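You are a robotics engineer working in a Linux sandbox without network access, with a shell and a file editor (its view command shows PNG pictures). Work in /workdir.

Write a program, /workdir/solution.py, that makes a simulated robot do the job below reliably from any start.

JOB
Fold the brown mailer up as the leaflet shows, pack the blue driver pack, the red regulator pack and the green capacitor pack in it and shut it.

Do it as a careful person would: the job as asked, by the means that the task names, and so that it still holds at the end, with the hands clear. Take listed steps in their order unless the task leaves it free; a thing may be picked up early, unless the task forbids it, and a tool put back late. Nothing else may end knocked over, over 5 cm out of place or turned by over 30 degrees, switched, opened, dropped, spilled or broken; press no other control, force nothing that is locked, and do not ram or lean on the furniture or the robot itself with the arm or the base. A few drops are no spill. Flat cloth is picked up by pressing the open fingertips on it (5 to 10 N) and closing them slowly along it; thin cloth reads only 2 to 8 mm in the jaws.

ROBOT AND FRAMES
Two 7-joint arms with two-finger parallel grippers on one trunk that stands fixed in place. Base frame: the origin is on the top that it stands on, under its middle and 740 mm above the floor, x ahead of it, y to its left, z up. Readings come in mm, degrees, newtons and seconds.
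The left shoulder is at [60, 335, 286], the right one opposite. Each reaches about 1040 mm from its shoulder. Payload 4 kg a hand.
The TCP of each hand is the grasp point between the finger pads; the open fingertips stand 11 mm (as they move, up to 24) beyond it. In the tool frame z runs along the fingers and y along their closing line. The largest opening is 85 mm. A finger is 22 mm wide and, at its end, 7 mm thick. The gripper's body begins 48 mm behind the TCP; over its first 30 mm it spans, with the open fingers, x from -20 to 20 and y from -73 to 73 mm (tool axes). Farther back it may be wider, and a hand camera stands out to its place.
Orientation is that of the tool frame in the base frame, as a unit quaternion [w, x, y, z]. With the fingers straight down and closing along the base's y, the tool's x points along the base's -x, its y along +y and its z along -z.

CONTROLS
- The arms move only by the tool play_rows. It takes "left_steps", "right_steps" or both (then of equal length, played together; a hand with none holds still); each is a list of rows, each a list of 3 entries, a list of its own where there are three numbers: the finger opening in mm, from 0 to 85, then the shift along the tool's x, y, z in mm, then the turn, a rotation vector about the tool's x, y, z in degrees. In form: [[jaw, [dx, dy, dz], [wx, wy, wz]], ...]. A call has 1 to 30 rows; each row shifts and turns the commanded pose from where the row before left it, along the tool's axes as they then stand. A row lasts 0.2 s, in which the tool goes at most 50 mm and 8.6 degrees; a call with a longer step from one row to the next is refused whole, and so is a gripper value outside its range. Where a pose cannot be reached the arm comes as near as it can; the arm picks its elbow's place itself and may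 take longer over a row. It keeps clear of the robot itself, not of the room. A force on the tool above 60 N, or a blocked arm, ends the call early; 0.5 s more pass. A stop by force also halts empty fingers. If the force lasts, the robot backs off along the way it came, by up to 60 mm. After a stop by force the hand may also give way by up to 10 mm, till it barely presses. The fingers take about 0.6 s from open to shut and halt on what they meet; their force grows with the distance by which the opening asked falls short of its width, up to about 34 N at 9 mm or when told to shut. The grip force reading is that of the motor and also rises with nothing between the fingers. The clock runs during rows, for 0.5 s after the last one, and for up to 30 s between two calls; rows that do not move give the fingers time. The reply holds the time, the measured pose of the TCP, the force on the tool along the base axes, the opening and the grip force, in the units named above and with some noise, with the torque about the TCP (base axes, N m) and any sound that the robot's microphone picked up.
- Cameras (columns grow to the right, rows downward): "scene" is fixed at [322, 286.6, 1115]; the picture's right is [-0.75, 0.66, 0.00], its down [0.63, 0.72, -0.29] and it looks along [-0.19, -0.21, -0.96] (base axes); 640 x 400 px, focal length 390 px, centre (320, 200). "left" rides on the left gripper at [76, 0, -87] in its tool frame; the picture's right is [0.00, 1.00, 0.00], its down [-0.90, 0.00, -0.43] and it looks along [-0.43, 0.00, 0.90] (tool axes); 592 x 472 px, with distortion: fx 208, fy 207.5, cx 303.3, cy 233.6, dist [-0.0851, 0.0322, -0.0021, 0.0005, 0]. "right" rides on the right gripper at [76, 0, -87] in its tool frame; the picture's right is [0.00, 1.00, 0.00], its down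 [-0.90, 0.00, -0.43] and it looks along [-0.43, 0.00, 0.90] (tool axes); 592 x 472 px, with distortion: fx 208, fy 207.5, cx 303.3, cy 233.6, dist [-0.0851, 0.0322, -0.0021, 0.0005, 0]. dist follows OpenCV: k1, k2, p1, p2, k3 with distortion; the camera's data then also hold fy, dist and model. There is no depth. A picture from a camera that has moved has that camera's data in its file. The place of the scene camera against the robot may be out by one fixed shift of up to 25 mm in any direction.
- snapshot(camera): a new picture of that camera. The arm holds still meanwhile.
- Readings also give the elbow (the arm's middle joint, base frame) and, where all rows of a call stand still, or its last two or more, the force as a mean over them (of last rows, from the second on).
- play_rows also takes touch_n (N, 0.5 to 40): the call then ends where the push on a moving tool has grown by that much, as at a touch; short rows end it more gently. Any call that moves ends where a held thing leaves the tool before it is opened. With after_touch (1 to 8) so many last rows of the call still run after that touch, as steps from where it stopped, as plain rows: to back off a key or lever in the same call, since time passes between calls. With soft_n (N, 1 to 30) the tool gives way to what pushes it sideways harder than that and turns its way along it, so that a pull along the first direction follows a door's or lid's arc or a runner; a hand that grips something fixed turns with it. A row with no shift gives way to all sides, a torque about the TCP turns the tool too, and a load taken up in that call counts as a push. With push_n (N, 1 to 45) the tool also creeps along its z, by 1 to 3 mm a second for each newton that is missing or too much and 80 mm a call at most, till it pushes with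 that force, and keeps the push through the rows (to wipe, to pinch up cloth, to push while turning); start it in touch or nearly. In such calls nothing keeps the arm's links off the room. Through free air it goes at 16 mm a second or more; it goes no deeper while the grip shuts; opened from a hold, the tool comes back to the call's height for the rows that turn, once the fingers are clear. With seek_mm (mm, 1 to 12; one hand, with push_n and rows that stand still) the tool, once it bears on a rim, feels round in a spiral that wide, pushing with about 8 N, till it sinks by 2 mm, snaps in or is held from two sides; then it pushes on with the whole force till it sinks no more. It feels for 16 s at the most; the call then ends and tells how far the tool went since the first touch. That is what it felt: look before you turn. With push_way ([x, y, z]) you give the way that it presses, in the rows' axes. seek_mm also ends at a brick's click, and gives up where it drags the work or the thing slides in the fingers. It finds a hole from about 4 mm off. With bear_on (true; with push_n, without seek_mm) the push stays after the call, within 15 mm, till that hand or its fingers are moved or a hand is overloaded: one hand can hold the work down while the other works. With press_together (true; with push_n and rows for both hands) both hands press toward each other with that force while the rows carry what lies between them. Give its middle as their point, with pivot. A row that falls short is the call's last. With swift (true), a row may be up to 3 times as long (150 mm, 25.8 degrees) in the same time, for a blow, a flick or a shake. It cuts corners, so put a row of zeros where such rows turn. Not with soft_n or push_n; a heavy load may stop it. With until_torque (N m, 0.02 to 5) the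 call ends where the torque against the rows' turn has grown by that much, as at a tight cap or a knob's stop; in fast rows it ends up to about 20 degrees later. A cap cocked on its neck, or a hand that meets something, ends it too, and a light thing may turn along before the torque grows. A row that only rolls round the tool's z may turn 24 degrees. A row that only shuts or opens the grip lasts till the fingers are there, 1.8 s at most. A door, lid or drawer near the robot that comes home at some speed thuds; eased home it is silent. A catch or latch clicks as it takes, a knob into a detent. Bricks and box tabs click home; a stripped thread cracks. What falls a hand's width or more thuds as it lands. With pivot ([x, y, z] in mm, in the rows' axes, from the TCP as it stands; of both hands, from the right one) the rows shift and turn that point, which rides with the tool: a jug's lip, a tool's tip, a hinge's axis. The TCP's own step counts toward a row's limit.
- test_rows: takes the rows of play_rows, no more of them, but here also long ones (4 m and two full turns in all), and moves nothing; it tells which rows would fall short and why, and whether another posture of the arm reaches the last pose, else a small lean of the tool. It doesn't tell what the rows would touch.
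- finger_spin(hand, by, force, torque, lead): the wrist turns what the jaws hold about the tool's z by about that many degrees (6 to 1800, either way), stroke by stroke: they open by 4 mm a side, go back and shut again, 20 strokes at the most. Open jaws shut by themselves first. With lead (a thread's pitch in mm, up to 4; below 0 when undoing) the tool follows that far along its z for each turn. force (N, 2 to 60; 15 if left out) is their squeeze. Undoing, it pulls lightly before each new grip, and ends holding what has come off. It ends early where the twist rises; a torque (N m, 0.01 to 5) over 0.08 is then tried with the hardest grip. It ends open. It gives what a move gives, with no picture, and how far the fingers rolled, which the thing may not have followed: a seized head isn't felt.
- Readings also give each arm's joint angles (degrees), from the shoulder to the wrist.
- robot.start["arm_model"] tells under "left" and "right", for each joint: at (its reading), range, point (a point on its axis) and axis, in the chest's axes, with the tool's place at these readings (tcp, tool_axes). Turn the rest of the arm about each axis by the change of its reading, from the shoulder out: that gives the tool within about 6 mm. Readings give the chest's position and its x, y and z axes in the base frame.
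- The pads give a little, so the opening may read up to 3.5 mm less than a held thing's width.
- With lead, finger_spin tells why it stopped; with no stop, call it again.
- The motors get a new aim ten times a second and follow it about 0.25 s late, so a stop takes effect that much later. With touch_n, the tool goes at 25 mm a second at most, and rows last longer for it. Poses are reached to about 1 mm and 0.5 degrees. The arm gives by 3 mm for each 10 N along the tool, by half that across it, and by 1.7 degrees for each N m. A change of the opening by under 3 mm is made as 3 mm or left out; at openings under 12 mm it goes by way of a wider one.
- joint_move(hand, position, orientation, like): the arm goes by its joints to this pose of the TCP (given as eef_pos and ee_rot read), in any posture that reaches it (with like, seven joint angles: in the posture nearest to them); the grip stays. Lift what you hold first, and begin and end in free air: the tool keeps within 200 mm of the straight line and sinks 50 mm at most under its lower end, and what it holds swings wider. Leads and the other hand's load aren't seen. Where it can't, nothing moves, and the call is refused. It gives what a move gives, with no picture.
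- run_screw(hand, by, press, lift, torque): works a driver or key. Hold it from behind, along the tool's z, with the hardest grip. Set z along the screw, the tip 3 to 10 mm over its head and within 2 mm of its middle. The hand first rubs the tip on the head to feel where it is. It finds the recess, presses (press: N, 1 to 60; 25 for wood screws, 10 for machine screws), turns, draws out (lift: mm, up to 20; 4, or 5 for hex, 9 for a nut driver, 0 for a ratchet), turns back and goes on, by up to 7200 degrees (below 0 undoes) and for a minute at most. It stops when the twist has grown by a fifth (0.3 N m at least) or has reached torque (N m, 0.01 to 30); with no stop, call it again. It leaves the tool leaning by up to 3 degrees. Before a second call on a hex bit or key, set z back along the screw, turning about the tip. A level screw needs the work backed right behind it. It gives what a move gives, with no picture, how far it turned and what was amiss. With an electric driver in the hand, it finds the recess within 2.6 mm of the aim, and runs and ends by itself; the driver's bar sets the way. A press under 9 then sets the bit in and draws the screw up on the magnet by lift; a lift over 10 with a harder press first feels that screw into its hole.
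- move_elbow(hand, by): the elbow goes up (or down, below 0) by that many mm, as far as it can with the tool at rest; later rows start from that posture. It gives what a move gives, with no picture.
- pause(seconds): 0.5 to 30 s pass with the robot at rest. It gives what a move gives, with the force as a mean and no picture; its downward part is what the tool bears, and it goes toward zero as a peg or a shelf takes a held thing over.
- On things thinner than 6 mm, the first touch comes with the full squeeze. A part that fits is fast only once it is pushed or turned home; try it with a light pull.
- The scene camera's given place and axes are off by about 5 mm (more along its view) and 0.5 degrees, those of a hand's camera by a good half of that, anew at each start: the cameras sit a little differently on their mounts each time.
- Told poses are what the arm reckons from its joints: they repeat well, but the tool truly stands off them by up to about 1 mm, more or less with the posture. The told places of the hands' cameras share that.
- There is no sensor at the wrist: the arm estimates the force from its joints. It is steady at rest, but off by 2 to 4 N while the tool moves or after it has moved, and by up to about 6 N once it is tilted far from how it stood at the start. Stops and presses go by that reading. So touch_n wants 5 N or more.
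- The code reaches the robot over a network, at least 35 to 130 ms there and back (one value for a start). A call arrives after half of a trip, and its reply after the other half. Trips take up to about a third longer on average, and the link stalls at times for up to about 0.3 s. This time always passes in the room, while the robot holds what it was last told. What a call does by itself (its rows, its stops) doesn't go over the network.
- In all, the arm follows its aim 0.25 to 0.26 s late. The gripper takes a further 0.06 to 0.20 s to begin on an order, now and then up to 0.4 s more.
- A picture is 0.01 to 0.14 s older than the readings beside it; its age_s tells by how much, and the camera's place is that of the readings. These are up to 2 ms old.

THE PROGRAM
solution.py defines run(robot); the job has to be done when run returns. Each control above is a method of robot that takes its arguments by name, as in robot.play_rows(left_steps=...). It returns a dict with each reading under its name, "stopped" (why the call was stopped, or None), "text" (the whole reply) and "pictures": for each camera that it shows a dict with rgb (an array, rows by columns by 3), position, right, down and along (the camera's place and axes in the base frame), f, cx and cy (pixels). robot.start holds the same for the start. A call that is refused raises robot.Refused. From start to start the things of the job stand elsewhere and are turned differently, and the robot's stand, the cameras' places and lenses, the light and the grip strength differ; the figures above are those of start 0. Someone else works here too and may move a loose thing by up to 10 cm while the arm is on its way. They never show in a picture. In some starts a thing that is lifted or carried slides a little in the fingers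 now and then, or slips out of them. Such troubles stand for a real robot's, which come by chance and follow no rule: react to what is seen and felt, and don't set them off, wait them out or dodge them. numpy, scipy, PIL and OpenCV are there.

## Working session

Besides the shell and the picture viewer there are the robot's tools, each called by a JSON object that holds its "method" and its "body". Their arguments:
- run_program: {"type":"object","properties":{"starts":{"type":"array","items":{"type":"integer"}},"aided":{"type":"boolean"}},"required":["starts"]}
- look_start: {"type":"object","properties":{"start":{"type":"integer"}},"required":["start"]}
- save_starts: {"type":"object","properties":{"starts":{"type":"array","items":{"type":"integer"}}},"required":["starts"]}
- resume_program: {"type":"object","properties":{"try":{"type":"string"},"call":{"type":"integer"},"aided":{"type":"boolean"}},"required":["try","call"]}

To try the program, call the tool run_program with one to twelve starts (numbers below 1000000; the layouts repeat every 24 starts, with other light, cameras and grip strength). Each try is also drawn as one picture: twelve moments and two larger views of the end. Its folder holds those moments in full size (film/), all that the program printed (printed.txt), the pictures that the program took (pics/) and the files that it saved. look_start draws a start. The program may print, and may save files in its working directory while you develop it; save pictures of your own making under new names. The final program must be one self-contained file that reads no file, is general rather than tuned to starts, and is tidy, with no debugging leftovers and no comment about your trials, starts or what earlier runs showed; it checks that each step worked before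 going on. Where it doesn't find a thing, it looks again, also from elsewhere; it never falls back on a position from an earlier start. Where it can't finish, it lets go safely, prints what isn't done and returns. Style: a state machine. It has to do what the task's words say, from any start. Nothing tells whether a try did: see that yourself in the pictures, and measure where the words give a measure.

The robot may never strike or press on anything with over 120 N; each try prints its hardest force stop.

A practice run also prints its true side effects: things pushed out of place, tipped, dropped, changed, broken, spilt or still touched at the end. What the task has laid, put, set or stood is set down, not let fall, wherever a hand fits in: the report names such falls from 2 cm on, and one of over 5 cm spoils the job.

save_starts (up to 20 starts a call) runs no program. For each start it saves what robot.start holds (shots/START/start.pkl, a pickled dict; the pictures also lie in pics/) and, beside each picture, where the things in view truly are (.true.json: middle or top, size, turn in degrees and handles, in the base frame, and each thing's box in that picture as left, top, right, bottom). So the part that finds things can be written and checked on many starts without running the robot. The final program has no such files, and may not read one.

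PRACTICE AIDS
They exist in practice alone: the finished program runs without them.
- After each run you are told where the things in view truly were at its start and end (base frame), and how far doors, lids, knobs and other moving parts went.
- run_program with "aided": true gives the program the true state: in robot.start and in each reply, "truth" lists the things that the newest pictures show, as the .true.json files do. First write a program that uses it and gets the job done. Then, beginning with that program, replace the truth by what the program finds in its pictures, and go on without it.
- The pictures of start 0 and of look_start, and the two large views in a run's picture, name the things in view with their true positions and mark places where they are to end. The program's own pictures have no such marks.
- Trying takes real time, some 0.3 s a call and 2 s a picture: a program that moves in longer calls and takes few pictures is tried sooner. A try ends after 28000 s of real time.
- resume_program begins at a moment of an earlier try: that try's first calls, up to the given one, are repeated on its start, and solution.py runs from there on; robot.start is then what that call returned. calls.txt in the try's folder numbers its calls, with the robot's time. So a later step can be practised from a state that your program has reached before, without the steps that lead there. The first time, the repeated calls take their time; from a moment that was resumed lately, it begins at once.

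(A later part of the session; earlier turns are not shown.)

```bash
cd /workdir && ls && ls dev && wc -l dev/*.py *.py
```

```text
dev
old
pics
runs
shots
solution.py
start0
tmp
__pycache__
a_geom.py
b_kin.py
build.py
c_model.py
clear.py
d_bot.py
f_ops.py
g_plan.py
go.sh
h_job.py
i_steps.py
lg.sh
lib0.py
maps.py
maps2.py
mock.py
offclear.py
offplan.py
rooms.py
run.py
starts.pkl
steps.sh
vis0.py
x.py
  139 dev/a_geom.py
  111 dev/b_kin.py
    5 dev/build.py
   78 dev/c_model.py
   50 dev/clear.py
   92 dev/d_bot.py
  226 dev/f_ops.py
  252 dev/g_plan.py
  259 dev/h_job.py
   93 dev/i_steps.py
   78 dev/lib0.py
   17 dev/maps.py
   29 dev/maps2.py
   74 dev/mock.py
   27 dev/offclear.py
   35 dev/offplan.py
   13 dev/rooms.py
  110 dev/run.py
   15 dev/vis0.py
  117 dev/x.py
    6 solution.py
 1826 total
```

```bash
cd /workdir/dev && cat a_geom.py b_kin.py c_model.py d_bot.py
```

```text
from itertools import groupby, product

import cv2
import numpy as np
from scipy import ndimage, sparse
from scipy.sparse.csgraph import dijkstra
from scipy.spatial.transform import Rotation

HANDS = ("left", "right")
OTHER = {"left": "right", "right": "left"}
SIDE = {"left": 1, "right": -1}
EX, EY, EZ = np.eye(3)


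# ---------------------------------------------------------------- geometry

def vec(*values):
    return np.array(values, float)


def unit(v):
    return np.asarray(v, float) / np.linalg.norm(v)


def turn(axis, degrees):
    return Rotation.from_rotvec(unit(axis) * np.radians(degrees)).as_matrix()


def cos(degrees):
    return np.cos(np.radians(degrees))


def sin(degrees):
    return np.sin(np.radians(degrees))


def wrap(degrees):
    return (degrees + 180.0) % 360.0 - 180.0


def upright(camera_side):
    """Tool orientation with the fingers straight down and the camera on the given side."""
    x = unit([camera_side[0], camera_side[1], 0.0])
    return np.column_stack([x, np.cross(-EZ, x), -EZ])


def lean(toward, degrees):
    """Rotation that tips the wrist of an upright hand toward a level direction."""
    return turn(np.cross(EZ, toward), degrees)


class Place:
    """A frame lying on the table: origin and turn about the vertical."""

    def __init__(self, x, y, yaw):
        self.x, self.y, self.yaw = float(x), float(y), float(yaw)
        self.origin = vec(x, y, 0)
        self.axes = turn(EZ, yaw)

    def to_base(self, points):
        return np.asarray(points, float) @ self.axes.T + self.origin

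    def from_base(self, points):
        return (np.asarray(points, float) - self.origin) @ self.axes

    def poses(self, path):
        return [Pose(self.to_base(p.at), self.axes @ p.axes, p.jaw, p.rows) for p in path]

    def __repr__(self):
        return f"({self.x:.1f}, {self.y:.1f}, {self.yaw:.1f} deg)"


class Pose:
    """A waypoint of a hand: TCP, tool axes, opening, and the least number of rows to get there."""

    def __init__(self, at, axes, jaw, rows=1):
        self.at, self.axes, self.jaw, self.rows = np.asarray(at, float), axes, float(jaw), rows

    def moved(self, shift=(0, 0, 0), jaw=None, rows=1):
        return Pose(self.at + np.asarray(shift, float), self.axes, self.jaw if jaw is None else jaw, rows)

    def back(self, distance, jaw=None, rows=1):
        return self.moved(-distance * self.axes[:, 2], jaw, rows)

    def raised(self, height):
        return self.moved((0, 0, max(0.0, height - self.at[2])))

    def swung(self, axis, centre, degrees, rows=1):
        spin = turn(axis, degrees)
        return Pose(centre + spin @ (self.at - centre), spin @ self.axes, self.jaw, rows)

    def kept(self, seconds):
        return self.moved(rows=round(5 * seconds))


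FINGER_HALF_WIDTH = 11.0
FINGER_THICKNESS = 7.5


def tip_reach(jaw):
    """How far the fingertips stand beyond the TCP at this opening."""
    return np.sqrt(57.15 ** 2 - (jaw / 2 - 5.3) ** 2) - 32.9


def tip_corners(axes, jaw, finger=None):
    """Corners of the fingertips' ends from the TCP; `finger` is a direction that picks one of the two."""
    sides = (-1, 1) if finger is None else (np.sign(axes[:, 1] @ finger),)
    corners = [(sx * FINGER_HALF_WIDTH, sy * (jaw / 2 + t), tip_reach(jaw))
               for sx in (-1, 1) for sy in sides for t in (0, FINGER_THICKNESS)]
    return np.array(corners) @ axes.T


def tip_at(point, axes, jaw=0.0, toward=(), finger=None, rows=1):
    """The pose that puts the middle of the fingertip at `point`, or, along each of the
    mutually square directions in `toward`, its foremost corner."""
    corners = tip_corners(axes, jaw, finger)
    offset = corners.mean(0)
    for direction in toward:
        offset = offset + direction * ((corners @ direction).max() - offset @ direction)
    return Pose(np.asarray(point, float) - offset, axes, jaw, rows)


def between(a, b, share):
    spin = Rotation.from_matrix(a.axes.T @ b.axes).as_rotvec()
    return Pose(a.at + share * (b.at - a.at), a.axes @ Rotation.from_rotvec(share * spin).as_matrix(),
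                a.jaw + share * (b.jaw - a.jaw))


def spread(start, path, step, swing):
    """The path cut into steps of at most `step` mm and `swing` degrees."""
    poses = []
    for goal in path:
        angle = np.degrees(Rotation.from_matrix(start.axes.T @ goal.axes).magnitude())
        count = int(max(goal.rows, np.ceil(np.linalg.norm(goal.at - start.at) / step), np.ceil(angle / swing)))
        for i in range(1, count + 1):
            poses.append(between(start, goal, i / count).moved(jaw=goal.jaw))
        start = goal
    return poses


# ---------------------------------------------------------------- arm model

SWIVELS = vec(-30, -15, 0, 15, 30)
HAND_BALLS = [(0, 0, -250, 48), (0, 0, -200, 48), (0, 0, -155, 46), (-12, 0, -105, 46), (65, 0, -160, 42),
              (72, 0, -105, 34), (0, 40, -65, 30), (0, -40, -65, 30), (0, 0, -30, 28), (0, 0, 8, 15)]
ARM_BALLS = vec(*[55] * 4, *[50] * 4, *[ball[3] for ball in HAND_BALLS])


class Arm:
    """Shoulder-elbow-wrist model of one arm, for choosing among ways to do a step."""

    def __init__(self, hand, start):
        model = start["arm_model"][hand]
        points = np.array(model["point"]) + np.array(start["chest position"])
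        tcp = np.array(model["tcp"]) + np.array(start["chest position"])
        self.hand = hand
        self.shoulder = vec(points[0][0], points[0][1], points[1][2])
        self.upper = np.linalg.norm(points[3] - points[1])
        self.fore = np.linalg.norm(points[5] - points[3])
        self.tool = np.linalg.norm(tcp - points[5])
        self.low, self.high = np.array(model["range"], float).T
        mirror = -np.sign(model["axis"][0][2])
        self.signs = np.array([mirror, 1, mirror, 1, mirror, 1, mirror])
        self.roll_zero = 0.0
        tool_axes = np.array(model["tool_axes"]).T
        joints, _, _ = self.solve(tcp[None], tool_axes[None], np.array([self.swivel(points[3], points[5])]))
        self.roll_zero = 90.0 * np.round((model["at"][6] - joints[0, 0, 6]) * mirror / 90.0)

    def elbow_axes(self, wrist):
        along = wrist - self.shoulder
        reach = np.linalg.norm(along, axis=-1, keepdims=True)
        along = along / reach
        up = EZ - along * along[..., 2:]
        up = up / np.linalg.norm(up, axis=-1, keepdims=True)
        return reach, along, up, np.cross(up, along)

    def swivel(self, elbow, wrist):
        _, _, up, left = self.elbow_axes(wrist)
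        return np.degrees(np.arctan2((elbow - self.shoulder) @ left, (elbow - self.shoulder) @ up))

    def solve(self, at, axes, swivels):
        """Joint readings, elbows and wrists for n poses and k elbow swivels (arrays of n by k)."""
        wrist = at - self.tool * axes[:, :, 2]
        reach, along, up, left = (a[:, None] for a in self.elbow_axes(wrist))
        share = np.clip((self.upper ** 2 + reach ** 2 - self.fore ** 2) / (2 * self.upper * reach), -1, 1)
        out = cos(swivels)[None, :, None] * up + sin(swivels)[None, :, None] * left
        upper = share * along + np.sqrt(1 - share ** 2) * out
        elbow = self.shoulder + self.upper * upper
        wrist = np.broadcast_to(wrist[:, None], elbow.shape)
        fore = wrist - elbow
        stretch = np.linalg.norm(fore, axis=-1) - self.fore
        fore = fore / np.linalg.norm(fore, axis=-1, keepdims=True)
        x, y, z = (np.broadcast_to(e, elbow.shape) for e in (EX, EY, EZ))
        angles = []
        for link in (upper, fore, np.broadcast_to(axes[:, None, :, 2], elbow.shape)):
            roll = np.arctan2((link * y).sum(-1), (link * x).sum(-1))[..., None]
            pitch = np.arccos(np.clip((link * z).sum(-1), -1, 1))[..., None]
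            x, y = np.cos(roll) * x + np.sin(roll) * y, np.cos(roll) * y - np.sin(roll) * x
            x, z = np.cos(pitch) * x - np.sin(pitch) * z, link
            angles += [roll, pitch]
        tool_x = axes[:, None, :, 0]
        angles.append(np.arctan2((tool_x * y).sum(-1), (tool_x * x).sum(-1))[..., None])
        joints = np.degrees(np.concatenate(angles, -1))
        joints[..., 0] *= -1
        joints[..., 6] += self.roll_zero
        joints = wrap(joints) * self.signs
        joints[..., 3] -= np.maximum(stretch, 0)
        return joints, elbow, wrist

    def follow(self, at, axes):
        """For m paths of n poses each: the least slack to the joints' limits (degrees) with the best
        elbow swivel, and the joint angles, elbows and wrists along the way."""
        m, n = at.shape[:2]
        joints, elbow, wrist = (a.reshape(m, n, len(SWIVELS), -1)
                                for a in self.solve(at.reshape(-1, 3), axes.reshape(-1, 3, 3), SWIVELS))
        roll = np.unwrap(joints[..., 4], period=180, axis=1)
        roll -= 180 * np.sign(roll[:, :1]) * (np.abs(roll[:, :1]) > 125)
        flips = np.round((roll - joints[..., 4]) / 180)
        joints[..., 4] = roll
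        joints[..., 5] *= 1 - 2 * (flips % 2)
        joints[..., 6] = np.unwrap(wrap(joints[..., 6] + 180 * flips), period=360, axis=1)
        slack = np.minimum(joints - self.low, self.high - joints)
        slack[..., 3] = np.minimum(2 * (self.high[3] - joints[..., 3]), joints[..., 3] - 10)
        slack[..., 4] = np.minimum(slack[..., 4], 75 - np.abs(np.diff(roll, axis=1, prepend=roll[:, :1])))
        slack = slack.min((1, 3)) - 0.25 * np.abs(SWIVELS)
        pick = np.arange(m), slice(None), np.argmax(np.minimum(slack, 25 - 0.1 * np.abs(SWIVELS)), axis=1)
        return slack[pick[0], pick[2]], joints[pick], elbow[pick], wrist[pick]

    def posture(self, path):
        """The joint angles to begin a path with, and the least slack that they leave along it."""
        at, axes = sampled(path)
        slack, joints, _, _ = self.follow(at[None], axes[None])
        return joints[0, 0], slack[0]

    def balls(self, at, axes, elbow, wrist):
        """Centres of the balls (radii in ARM_BALLS) that cover the arm and its hand."""
        upper = [self.shoulder + share * (elbow - self.shoulder) for share in (0.4, 0.6, 0.8, 1.0)]
        fore = [elbow + share * (wrist - elbow) for share in (0.25, 0.5, 0.75, 1.0)]
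        return np.stack(upper + fore + [at + axes @ vec(*ball[:3]) for ball in HAND_BALLS], -2)


def sampled(path):
    poses = path[:1] + spread(path[0], [p.moved() for p in path[1:]], 120.0, 20.0)
    return np.array([p.at for p in poses]), np.array([p.axes for p in poses])


def gap(centres, radii, other_centres, other_radii):
    """Least distance between two sets of balls, over the last two axes of each."""
    apart = np.linalg.norm(centres[..., :, None, :] - other_centres[..., None, :, :], axis=-1)
    return (apart - radii[:, None] - other_radii).min((-1, -2))


# ---------------------------------------------------------------- the mailer
# Its frame: origin under the middle of the bottom, x along the length, y toward the lid.

CARD = 3.0
HALF_LENGTH, HALF_WIDTH, WALL = 98.0, 59.0, 67.0
EAR_CREASE, WING_CREASE = 95.0, 87.0
WALL_TOP, INNER_WALL, SIDE_END = 7.0, 65.0, 237.0
LID, FLAP = 115.0, 62.0


def mirrored(half):
    return half + [(-x, y) for x, y in reversed(half)]


def mailer_panels():
    """name: (parent, point on the crease, way from the crease into the panel, flat outline)"""
    panels = {
        "bottom": (None, (0, 0), (0, 1), mirrored([(98, -59), (98, 59)])),
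        "front": ("bottom", (0, -59), (0, -1),
                  mirrored([(4, -116.5), (9, -121), (10, -126), (95, -126), (95, -59)])),
        "back": ("bottom", (0, 59), (0, 1), mirrored([(95, 59), (95, 126)])),
        "lid": ("back", (0, 126), (0, 1), mirrored([(87, 126), (87, 241)])),
        "flap": ("lid", (0, 241), (0, 1), mirrored([(83, 241), (83, 280), (80, 292), (72, 300), (60, 303)])),
    }
    for s in (1, -1):
        for name, parent, crease, outline in (
                ("front ear", "front", 95, [(95, -61), (150, -61), (150, -111), (128, -123), (95, -123)]),
                ("back ear", "back", 95, [(95, 61), (150, 61), (150, 111), (128, 123), (95, 123)]),
                ("outer", "bottom", 98, [(98, -59), (165, -59), (165, 59), (98, 59)]),
                ("top", ("outer", s), 165, [(165, -57), (172, -57), (172, 57), (165, 57)]),
                ("inner", ("top", s), 172, [(172, -56), (237, -54), (237, 54), (172, 56)]),
                ("wing", "lid", 87, [(87, 130), (115, 143), (137, 162), (146, 180), (146, 215),
                                     (135, 228), (87, 238)])):
            panels[name, s] = (parent, (s * crease, 0), (s, 0), [(s * x, y) for x, y in outline])
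    return panels


PANELS = mailer_panels()


def panel_frames(angles):
    """For each panel the turn and shift that take it from the flat blank to where it stands."""
    frames = {"bottom": (np.eye(3), np.zeros(3))}
    for name, (parent, point, way, _) in PANELS.items():
        if parent is not None:
            fold = cv2.Rodrigues(np.radians(angles.get(name, 0.0)) * vec(way[1], -way[0], 0))[0]
            pivot = vec(*point, CARD / 2)
            axes, shift = frames[parent]
            frames[name] = (axes @ fold, axes @ (pivot - fold @ pivot) + shift)
    return frames


def on_panel(angles, name, x, y, z=CARD / 2):
    axes, shift = panel_frames(angles)[name]
    return axes @ vec(x, y, z) + shift


def panel_points(outline, step):
    """Points along a panel's outline and over its face."""
    corners = np.array(outline, np.float32)
    points = [p for a, b in zip(corners, np.roll(corners, -1, 0))
              for p in np.linspace(a, b, int(np.linalg.norm(b - a) / step) + 1, endpoint=False)]
    xs, ys = (np.arange(low + step, high - step / 2, 1.5 * step) for low, high in zip(corners.min(0), corners.max(0)))
    points += [(x, y) for x in xs for y in ys if cv2.pointPolygonTest(corners, (float(x), float(y)), False) > 0]
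    return np.column_stack([points, np.full(len(points), CARD / 2)])


PANEL_POINTS = {name: panel_points(panel[3], 30) for name, panel in PANELS.items()}


def mailer_points(angles):
    frames = panel_frames(angles)
    return np.vstack([points @ frames[name][0].T + frames[name][1] for name, points in PANEL_POINTS.items()])


PACKS = {"red": vec(75, 46, 22), "green": vec(70, 36, 22), "blue": vec(100, 40, 22)}


# ---------------------------------------------------------------- moving the hands

class Trouble(Exception):
    """A step went otherwise than planned."""


class Hands:
    """Both arms: keeps the readings and the pose that each hand was last sent to."""

    def __init__(self, robot):
        self.robot = robot
        self.reading = dict(robot.start)
        self.aim = {hand: self.pose(hand) for hand in HANDS}
        self.laden = False

    def pose(self, hand):
        w, x, y, z = self.reading[hand + "_ee_rot"]
        return Pose(self.reading[hand + "_eef_pos"], Rotation.from_quat([x, y, z, w]).as_matrix(),
                    np.clip(self.width(hand), 0, 85))

    def width(self, hand):
        return self.reading[hand + "_grip_width"]

    def joints(self, hand):
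        return np.array(self.reading[hand + "_joint angles"], float)

    def force(self, hand):
        return np.array(self.reading[hand + "_wrist_force"], float)

    def note(self, reply):
        self.reading.update(reply)
        return reply

    def wait(self, seconds):
        self.note(self.robot.pause(seconds=seconds))

    def look(self, camera):
        return self.note(self.robot.snapshot(camera=camera))["pictures"][camera]

    def resync(self, hand):
        self.aim[hand] = self.pose(hand).moved(jaw=self.aim[hand].jaw)

    def rows(self, hand, poses):
        rows, last = [], self.aim[hand]
        for pose in poses:
            spin = Rotation.from_matrix(last.axes.T @ pose.axes).as_rotvec()
            rows.append([pose.jaw, (last.axes.T @ (pose.at - last.at)).tolist(), np.degrees(spin).tolist()])
            last = pose
        return rows

    def play(self, paths, step=45.0, swing=8.0, **options):
        """Moves the hands along their paths together; returns why that was stopped, or None."""
        poses = {hand: spread(self.aim[hand], path, step, swing) for hand, path in paths.items()}
        count = max(len(p) for p in poses.values())
        poses = {hand: p + p[-1:] * (count - len(p)) for hand, p in poses.items()}
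        first = 0
        while first < count:
            part = {hand: p[first:first + 30] for hand, p in poses.items()}
            steps = {hand + "_steps": self.rows(hand, p) for hand, p in part.items()}
            stopped = self.note(self.robot.play_rows(**steps, **options))["stopped"]
            for hand, p in part.items():
                self.aim[hand] = p[-1]
                if stopped or np.linalg.norm(self.pose(hand).at - p[-1].at) > 25:
                    stopped = stopped or f"the {hand} arm fell short"
                    done = int(np.argmin([np.linalg.norm(pose.at - self.pose(hand).at) for pose in p]))
                    self.aim[hand] = self.pose(hand).moved(jaw=p[done].jaw)
            if not stopped:
                first += 30
            elif "left the tool" in stopped and not self.laden:
                first += done + 1
            else:
                return stopped
        return None

    def go(self, hand, path, step=45.0, swing=8.0):
        stopped = self.play({hand: path}, step, swing)
        if stopped:
            raise Trouble(stopped)

    def joint_move(self, hand, pose, like):
        x, y, z, w = Rotation.from_matrix(pose.axes).as_quat().tolist()
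        try:
            reply = self.robot.joint_move(hand=hand, position=pose.at.tolist(), orientation=[w, x, y, z],
                                          like=[float(angle) for angle in like])
        except self.robot.Refused as refusal:
            raise Trouble(str(refusal)) from refusal
        self.note(reply)
        self.resync(hand)
        if reply["stopped"]:
            raise Trouble(reply["stopped"])
```

```bash
cd /workdir/dev && cat f_ops.py i_steps.py
```

```text
# ---------------------------------------------------------------- hand paths, in the mailer's frame

CLEAR_HEIGHT = 330.0
SQUARE = 88.5
FRONT_CREASE, BACK_CREASE = vec(0, -HALF_WIDTH, CARD / 2), vec(0, HALF_WIDTH, CARD / 2)


class Way:
    """One way to do a step: the stages of the working hand's path, the other hand's holds,
    the points that need the table under them, and the hands that may do the work."""

    def __init__(self, stages, holds=(), feet=(), hands=HANDS, cost=0.0):
        self.stages, self.holds, self.feet, self.hands, self.cost = stages, holds, feet, hands, cost
        self.work = [pose for stage in stages for pose in stage]


def way_up(pose):
    """Straight up till the hand is over the mailer, then on to the clear height, turning upright."""
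    righted = Rotation.align_vectors([-EZ], [pose.axes[:, 2]])[0].as_matrix() @ pose.axes
    return [pose.raised(200), Pose(pose.raised(CLEAR_HEIGHT).at, righted, pose.jaw)]


def from_above(path):
    return [*way_up(path[0])[::-1], *path, *way_up(path[-1])]


def corner_at(point, axes, corner=(0, 0), jaw=0.0, rows=1):
    """The pose that puts a point of the fingertips (x and y in the tool's frame) at `point`."""
    return Pose(np.asarray(point, float) - axes @ vec(*corner, tip_reach(jaw)), axes, jaw, rows)


class Crease:
    """A crease lying on the table, with the fingertip poses for raising the panel beyond it."""

    def __init__(self, point, out):
        self.point, self.out = vec(*point, 0), vec(*out, 0)

    def tip(self, far, high, tilt, rows=1):
        """Shut fingers leaning outward, their leading edge so far out from the crease and so high."""
        axes = lean(self.out, tilt) @ upright(self.out)
        return corner_at(self.point + far * self.out + high * EZ, axes, (-FINGER_HALF_WIDTH, 0), rows=rows)

    def behind(self, radius, angle, tilt, rows=1):
        """The leading edge on the outer face of the panel when that stands at `angle`."""
        return self.tip(radius * cos(angle) + CARD / 2 * sin(angle),
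                        CARD / 2 + radius * sin(angle) - CARD / 2 * cos(angle), tilt, rows)


def press(point, axes, depth):
    """Comes down on the card with shut fingers and bears on it."""
    return [tip_at(point + lift * EZ, axes, toward=(-EZ,), rows=rows) for lift, rows in ((80, 1), (7, 1), (-depth, 3))]


def pinch(shut, jaw):
    return [shut.back(75, jaw), shut.moved(jaw=jaw), shut.moved(rows=4)]


def front_pinches(height, jaw):
    """The ways to take the standing front wall by its faces, each under (x, camera side, lean)."""
    choices = [(s * x, s * camera, s * tilt) for s in (1, -1)
               for x, camera, tilt in ((45, -1, 20), (45, 1, 20), (25, 1, 0), (25, -1, 30))]
    return {(x, camera, tilt): pinch(corner_at((x, -HALF_WIDTH, height), lean(EX, tilt) @ upright(camera * EX))
                                     .swung(EX, FRONT_CREASE, 90 - SQUARE), jaw)
            for x, camera, tilt in choices}


DEEP_PINCHES, SHALLOW_PINCHES = front_pinches(14, 45), front_pinches(52, 32)


def pushing(angles, name, x, y, axes, top=None, rows=1):
    """Shut fingers against the outer face of a panel, the middle of their tips level with the panel's
    point (x, y). `top` is the y of a free edge that the fingers cross."""
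    frame, shift = panel_frames(angles)[name]
    corners = tip_corners(axes, 0.0) @ frame
    middle = corners.mean(0)
    corners = corners - middle
    if top is not None:
        shaft = -axes[:, 2] @ frame
        corners = np.vstack([corners, corners + np.outer((top - y - corners[:, 1]) / shaft[1], shaft)])
    return Pose(frame @ (vec(x, y, -corners[:, 2].max()) - middle) + shift, axes, 0.0, rows)


def front_wall_ways(angles, floor):
    """Lifts the wall's edge by friction, gets under it, and folds it so far over that it springs back upright."""
    ways = []
    for s in (1, -1):
        crease = Crease((-25 * s, -HALF_WIDTH), (0, -1))
        lift = [crease.tip(74, 25, 0), crease.tip(74, 8, 0), crease.tip(74, floor, 0, 2), crease.tip(74, floor, 0),
                crease.tip(58, floor, 0, 3), crease.tip(58, floor, 0, 4),
                *[crease.behind(58, a, 0) for a in (5, 12, 20, 28, 36, 45)], crease.behind(58, 45, 0, 12),
                crease.behind(80, 45, 0)]
        fold = [crease.tip(85, 20, 25), crease.tip(80, 9, 25), crease.tip(62, 9, 25)]
        fold += [crease.behind(52, a, tilt) for a, tilt in ((20, 25), (30, 30), (45, 35), (60, 35), (75, 35), (90, 35),
                                                            (105, 35), (120, 32), (135, 28), (147, 24), (159, 22))]
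        leave = [fold[-1].kept(7.5), *[crease.behind(52, a, 30) for a in (135, 120, 105, 90, 70)], crease.tip(45, 70, 30)]
        stages = [(lift if angles["front"] < 15 else []) + fold + leave]
        for x, y, toward, tilt in ((10, 30, EY, 15), (20, 42, s * EX, 25)):
            axes = lean(toward, tilt) @ upright(s * EX)
            ways.append(Way(stages, [press(vec(x * s, y, CARD), axes, 14)], feet=[(x * s, y), (0, -30)]))
    return ways


def tipped(pose, side, degrees):
    """The pose of a hand that holds the mailer once that is tipped up at one side."""
    return pose.swung(EY, vec(-side * HALF_LENGTH, 0, 0), -degrees * side)


def back_wall_ways():
    """Tips the blank sideways to get under the flap, raises lid and wall together, then comes in
    low behind the wall and folds that over."""
    ways = []
    hold = press(vec(0, -10, CARD), lean(-EY, 17) @ upright(-EY), 11)
    for side in (1, -1):
        crease = Crease((42 * side, HALF_WIDTH), (0, 1))
        under = [crease.tip(265, 50, 38), crease.tip(265, 15, 38), crease.tip(228, 15, 38)]
        fold = [crease.behind(*step) for step in ((224, 5, 38), (220, 15, 38), (218, 30, 40), (216, 45, 45), (216, 60, 45),
                                                  (216, 75, 45), (216, 90, 45), (216, 102, 45), (216, 102, 45, 12),
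                                                  (216, 80, 50), (216, 60, 55), (200, 35, 55))]
        low = [crease.behind(*step) for step in ((55, 55, 55), (55, 70, 55), (52, 85, 50), (52, 100, 45), (52, 115, 40),
                                                 (52, 128, 35), (52, 138, 30))]
        fold += [crease.tip(90, 48, 55), *low, low[-1].kept(7.5), *low[-2::-1], crease.tip(90, 40, 55), crease.tip(190, 60, 55)]
        for (x, _, _), grip in DEEP_PINCHES.items():
            if x * side > 0:
                ways.append(Way([under, fold], [grip, [tipped(grip[-1], side, 12)], hold], feet=[(0, -50), (0, 30)]))
    return ways


def ear_path(angles, wall, side):
    """Swings an ear round its crease from behind, far enough for it to spring back square."""
    if wall == "back":
        steps = ((0, 36, 40, 5), (30, 32, 40, 8), (60, 28, 38, 10), (90, 22, 35, 12), (120, 20, 30, 14),
                 (140, 20, 27, 15), (157, 20, 25, 15))
    else:
        steps = [(a, 38, 15, ahead) for a, ahead in ((-35, 5), (0, 5), (30, 3), (60, 0), (90, 0), (120, 0), (140, 0), (155, 0))]
    way, out, name = (1 if wall == "back" else -1), side * EX, (wall + " ear", side)
    sweep = [pushing({**angles, name: angle}, name, side * (EAR_CREASE + 38), way * (HALF_WIDTH + high),
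                     lean(out, tilt) @ lean(-EY, ahead) @ upright(out), top=way * (HALF_WIDTH + 62))
             for angle, high, tilt, ahead in steps]
    first, last = sweep[0].moved((0, 14 * way, 0)), sweep[-4].moved(15 * out)
    return [first.back(70), first, *sweep, sweep[-1].kept(4.5), *sweep[-2:-5:-1], last, last.back(70)]


def ear_ways(angles, side, walls):
    angles = {**angles, "front": SQUARE}
    stages = [ear_path(angles, wall, side) for wall in walls]
    return [Way([[path[0].moved((0, 0, 50)), *path] for path in stages], [grip])
            for (x, _, tilt), grip in DEEP_PINCHES.items() if x * side < 0 and tilt != 0]


def roll_pose(side, x, z, tilt, jaw, back=True, rows=1):
    """The tip of the finger nearer the middle at (x, z), by its back or by its pad."""
    axes = lean(side * EX, tilt) @ upright(-EY)
    inner = -np.sign(side * axes[0, 1])
    return corner_at((side * x, -8, z), axes, (0, inner * (jaw / 2 + FINGER_THICKNESS * back)), jaw, rows)


def roll_stages(side):
    """Gets under the inner wall, carries it up and over, and pinches it against the outer wall."""
    under = [roll_pose(side, x, z, 40, 0) for x, z in ((265, 60), (262, 10), (222, 10))]
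    up = [roll_pose(side, 98 + r * cos(a), 1.5 + r * sin(a), tilt, jaw) for a, r, tilt, jaw in
          ((12, 122, 40, 0), (25, 120, 40, 0), (40, 119, 40, 0), (55, 118, 38, 30), (70, 117, 34, 60),
           (85, 116, 30, 60), (100, 114, 28, 60))]
    over = [roll_pose(side, 93 - 50 * sin(a), 68 + 50 * cos(a), tilt, jaw, rows=2) for a, tilt, jaw in
            ((40, 28, 60), (60, 28, 60), (80, 25, 58), (100, 20, 52))]
    down = [roll_pose(side, x, z, tilt, jaw, False, 3) for x, z, tilt, jaw in
            ((52, 45, 14, 50), (51, 31, 8, 51), (60, 18, 3, 41), (72, 11, 0, 28), (82, 10, 0, 18))]
    shut = corner_at((side * 94.5, -8, 10), upright(-EY), rows=5)
    seat = [shut, shut.moved(jaw=6, rows=6), shut.moved((0, 0, -6), 6, 4), shut.moved((0, 0, -2), 26, 4), shut.moved((0, 0, 74), 26),
            *[shut.moved((0, 0, z - 10), rows=rows) for z, rows in ((84, 4), (74, 1), (65, 3), (65, 3), (100, 1))]]
    return [under, up + over + down, seat]


def side_ways(angles, side):
    """The first side is rolled with the back wall held square by its far ear, the second by the front wall."""
    stages = roll_stages(side)
    if angles["inner", -side] > 45:
        return [Way(stages, [grip, [tipped(grip[-1], side, 8)]])
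                for (x, _, tilt), grip in DEEP_PINCHES.items() if x * side < 0 and tilt != 0]
    ways = []
    for ahead in (20, 30):
        shut = corner_at((-side * EAR_CREASE, 28, 30), lean(-EY, ahead) @ upright(-EY))
        rise = [shut.swung(EX, BACK_CREASE, a - 90, 2) for a in np.linspace(angles["back"], SQUARE + 2, 5)]
        ways.append(Way(stages, [pinch(rise[0], 40) + rise[1:], [tipped(rise[-1], side, 8)]]))
    return ways


class Grasp:
    """A way to hold a pack across its width, in the pack's frame: the hand leans along its length."""

    def __init__(self, name, camera, tilt):
        self.name, self.camera, self.tilt, self.width = name, camera, tilt, PACKS[name][1]
        axes = lean(EX, tilt) @ upright(camera * EX)
        self.shut = tip_at(vec(0, 0, 8), axes, self.width, toward=(-EZ,)).moved(jaw=0, rows=4)
        wide = self.width + 30
        self.take = [self.shut.moved((0, 0, 70), wide), self.shut.moved(jaw=wide), self.shut]

    def put(self, place, height):
        """Down from above and away again, with the pack's underside coming to rest at `height`."""
        down = place.poses([self.shut.moved((0, 0, height))])[0]
        return [down.moved((0, 0, 100 - height)), down, down.moved(jaw=self.width + 10, rows=4),
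                down.moved((0, 0, 100 - height), self.width + 10)]


def grasps(name, tilts):
    return [Grasp(name, camera, tilt) for tilt in tilts for camera in (1, -1)]


PACKING_TILTS = (0, 20, -20, 33, -33)
ALL_TILTS = (*PACKING_TILTS, 45, -45, 55, -55)
BERTHS = {"red": (-33, 2, 90, CARD), "green": (28, 2, 90, CARD), "blue": (0, -8, 0, CARD + 22)}


def packing_ways(grasp, hands):
    """Red and green lie across the box and blue along it on top of them; the hand keeps off the lid."""
    x, y, yaw, height = BERTHS[grasp.name]
    ways = []
    for berth in (Place(x, y, yaw), Place(x, y, yaw + 180)):
        path = grasp.put(berth, height)
        camera, _, fingers = path[0].axes.T
        if fingers[1] > -0.01 and (camera[1] < 0.1 or fingers[1] > 0.3):
            way = Way([path], hands=hands, cost=3.0 * abs(grasp.tilt))
            way.grasp, way.berth, way.height = grasp, berth, height
            ways.append(way)
    return ways


# ---------------------------------------------------------------- the state machine

class Job(Bench):
    """Each state does one step or finds it done, and returns the state that follows."""

    tries = 0

    def nearer_side(self, sides):
        return max(sides, key=lambda side: side * self.place.axes[0, 0])

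    def front_wall(self):
        if self.angles["front"] > 83:
            return "back_wall"
        way, worker = self.prepare(front_wall_ways(self.angles, (-1.5, 0.0, -2.5)[self.tries % 3]), [{"front": a} for a in (20, 90, 150)])
        self.follow(worker, way.work)
        self.rise(worker)
        self.let_go()
        self.inspect(["front"])
        return "front_wall"

    def back_wall(self):
        if self.angles["back"] > 52:
            return "ears"
        way, worker = self.prepare(back_wall_ways(), [{"back": a} for a in (8, 30, 60, 90, 130)])
        (under, fold), (grip, tipping, hold), holder = way.stages, way.holds, OTHER[worker]
        self.follow(holder, tipping, 5, 3)
        self.follow(worker, under, 20)
        self.follow(holder, grip[-1:], 5, 3)
        self.let_go()
        self.holding = {worker: under}
        self.hover(holder, self.place.poses(hold))
        self.holding = {holder: hold}
        self.follow(holder, hold, 25)
        self.follow(worker, fold, 25)
        self.rise(worker)
        self.let_go()
        self.inspect(["back", "lid"])
        return "back_wall"

    def ears(self):
        open_ears = {side: [wall for wall in ("back", "front") if self.angles[wall + " ear", side] < 72] for side in (1, -1)}
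        sides = [side for side in (1, -1) if open_ears[side]]
        if not sides:
            return "sides"
        side = self.nearer_side(sides)
        way, worker = self.prepare(ear_ways(self.angles, side, open_ears[side]))
        for stage in way.stages:
            self.follow(worker, stage, 20)
        self.rise(worker)
        self.inspect(["back", ("back ear", side), ("front ear", side)])
        return "ears"

    def sides(self):
        sides = [side for side in (1, -1) if self.angles["inner", side] < 75 or self.angles["outer", side] < 84]
        if not sides:
            return "packs"
        side = self.nearer_side(sides)
        shapes = [{("outer", side): a} for a in (10, 40, 70)] + [{"back": 90}]
        way, worker = self.prepare(side_ways(self.angles, side), shapes)
        (under, roll, seat), (grip, tipping), holder = way.stages, way.holds, OTHER[worker]
        self.follow(holder, tipping, 5, 2)
        self.follow(worker, under, 20)
        self.follow(holder, [grip[-1].moved((0, 0, -1))], 5, 2)
        self.follow(worker, roll)
        self.follow(worker, seat)
        self.rise(worker)
        self.let_go()
        self.inspect(["front", "back", ("outer", side), ("top", side), ("inner", side)])
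        return "sides"

    def packs(self):
        name = next((name for name in PACKS if name not in self.packed), None)
        if name is None:
            return "wings"
        ways = [way for grasp, hands in self.takes(name, PACKING_TILTS) for way in packing_ways(grasp, hands)]
        if not ways:
            self.set_aside(name)
            return "packs"
        way, hand = self.prepare(ways)
        self.pick(hand, way.grasp)
        self.carry(hand, way.grasp, self.place.poses(way.work))
        self.confirm(hand)
        self.hands.go(hand, self.place.poses(way.work[:1]))
        self.set_down(hand, self.place.poses(way.work))
        del self.loose[name]
        self.packed[name] = way.berth
        self.inspect([])
        return "packs"

    def wings(self):
        return "done"
```

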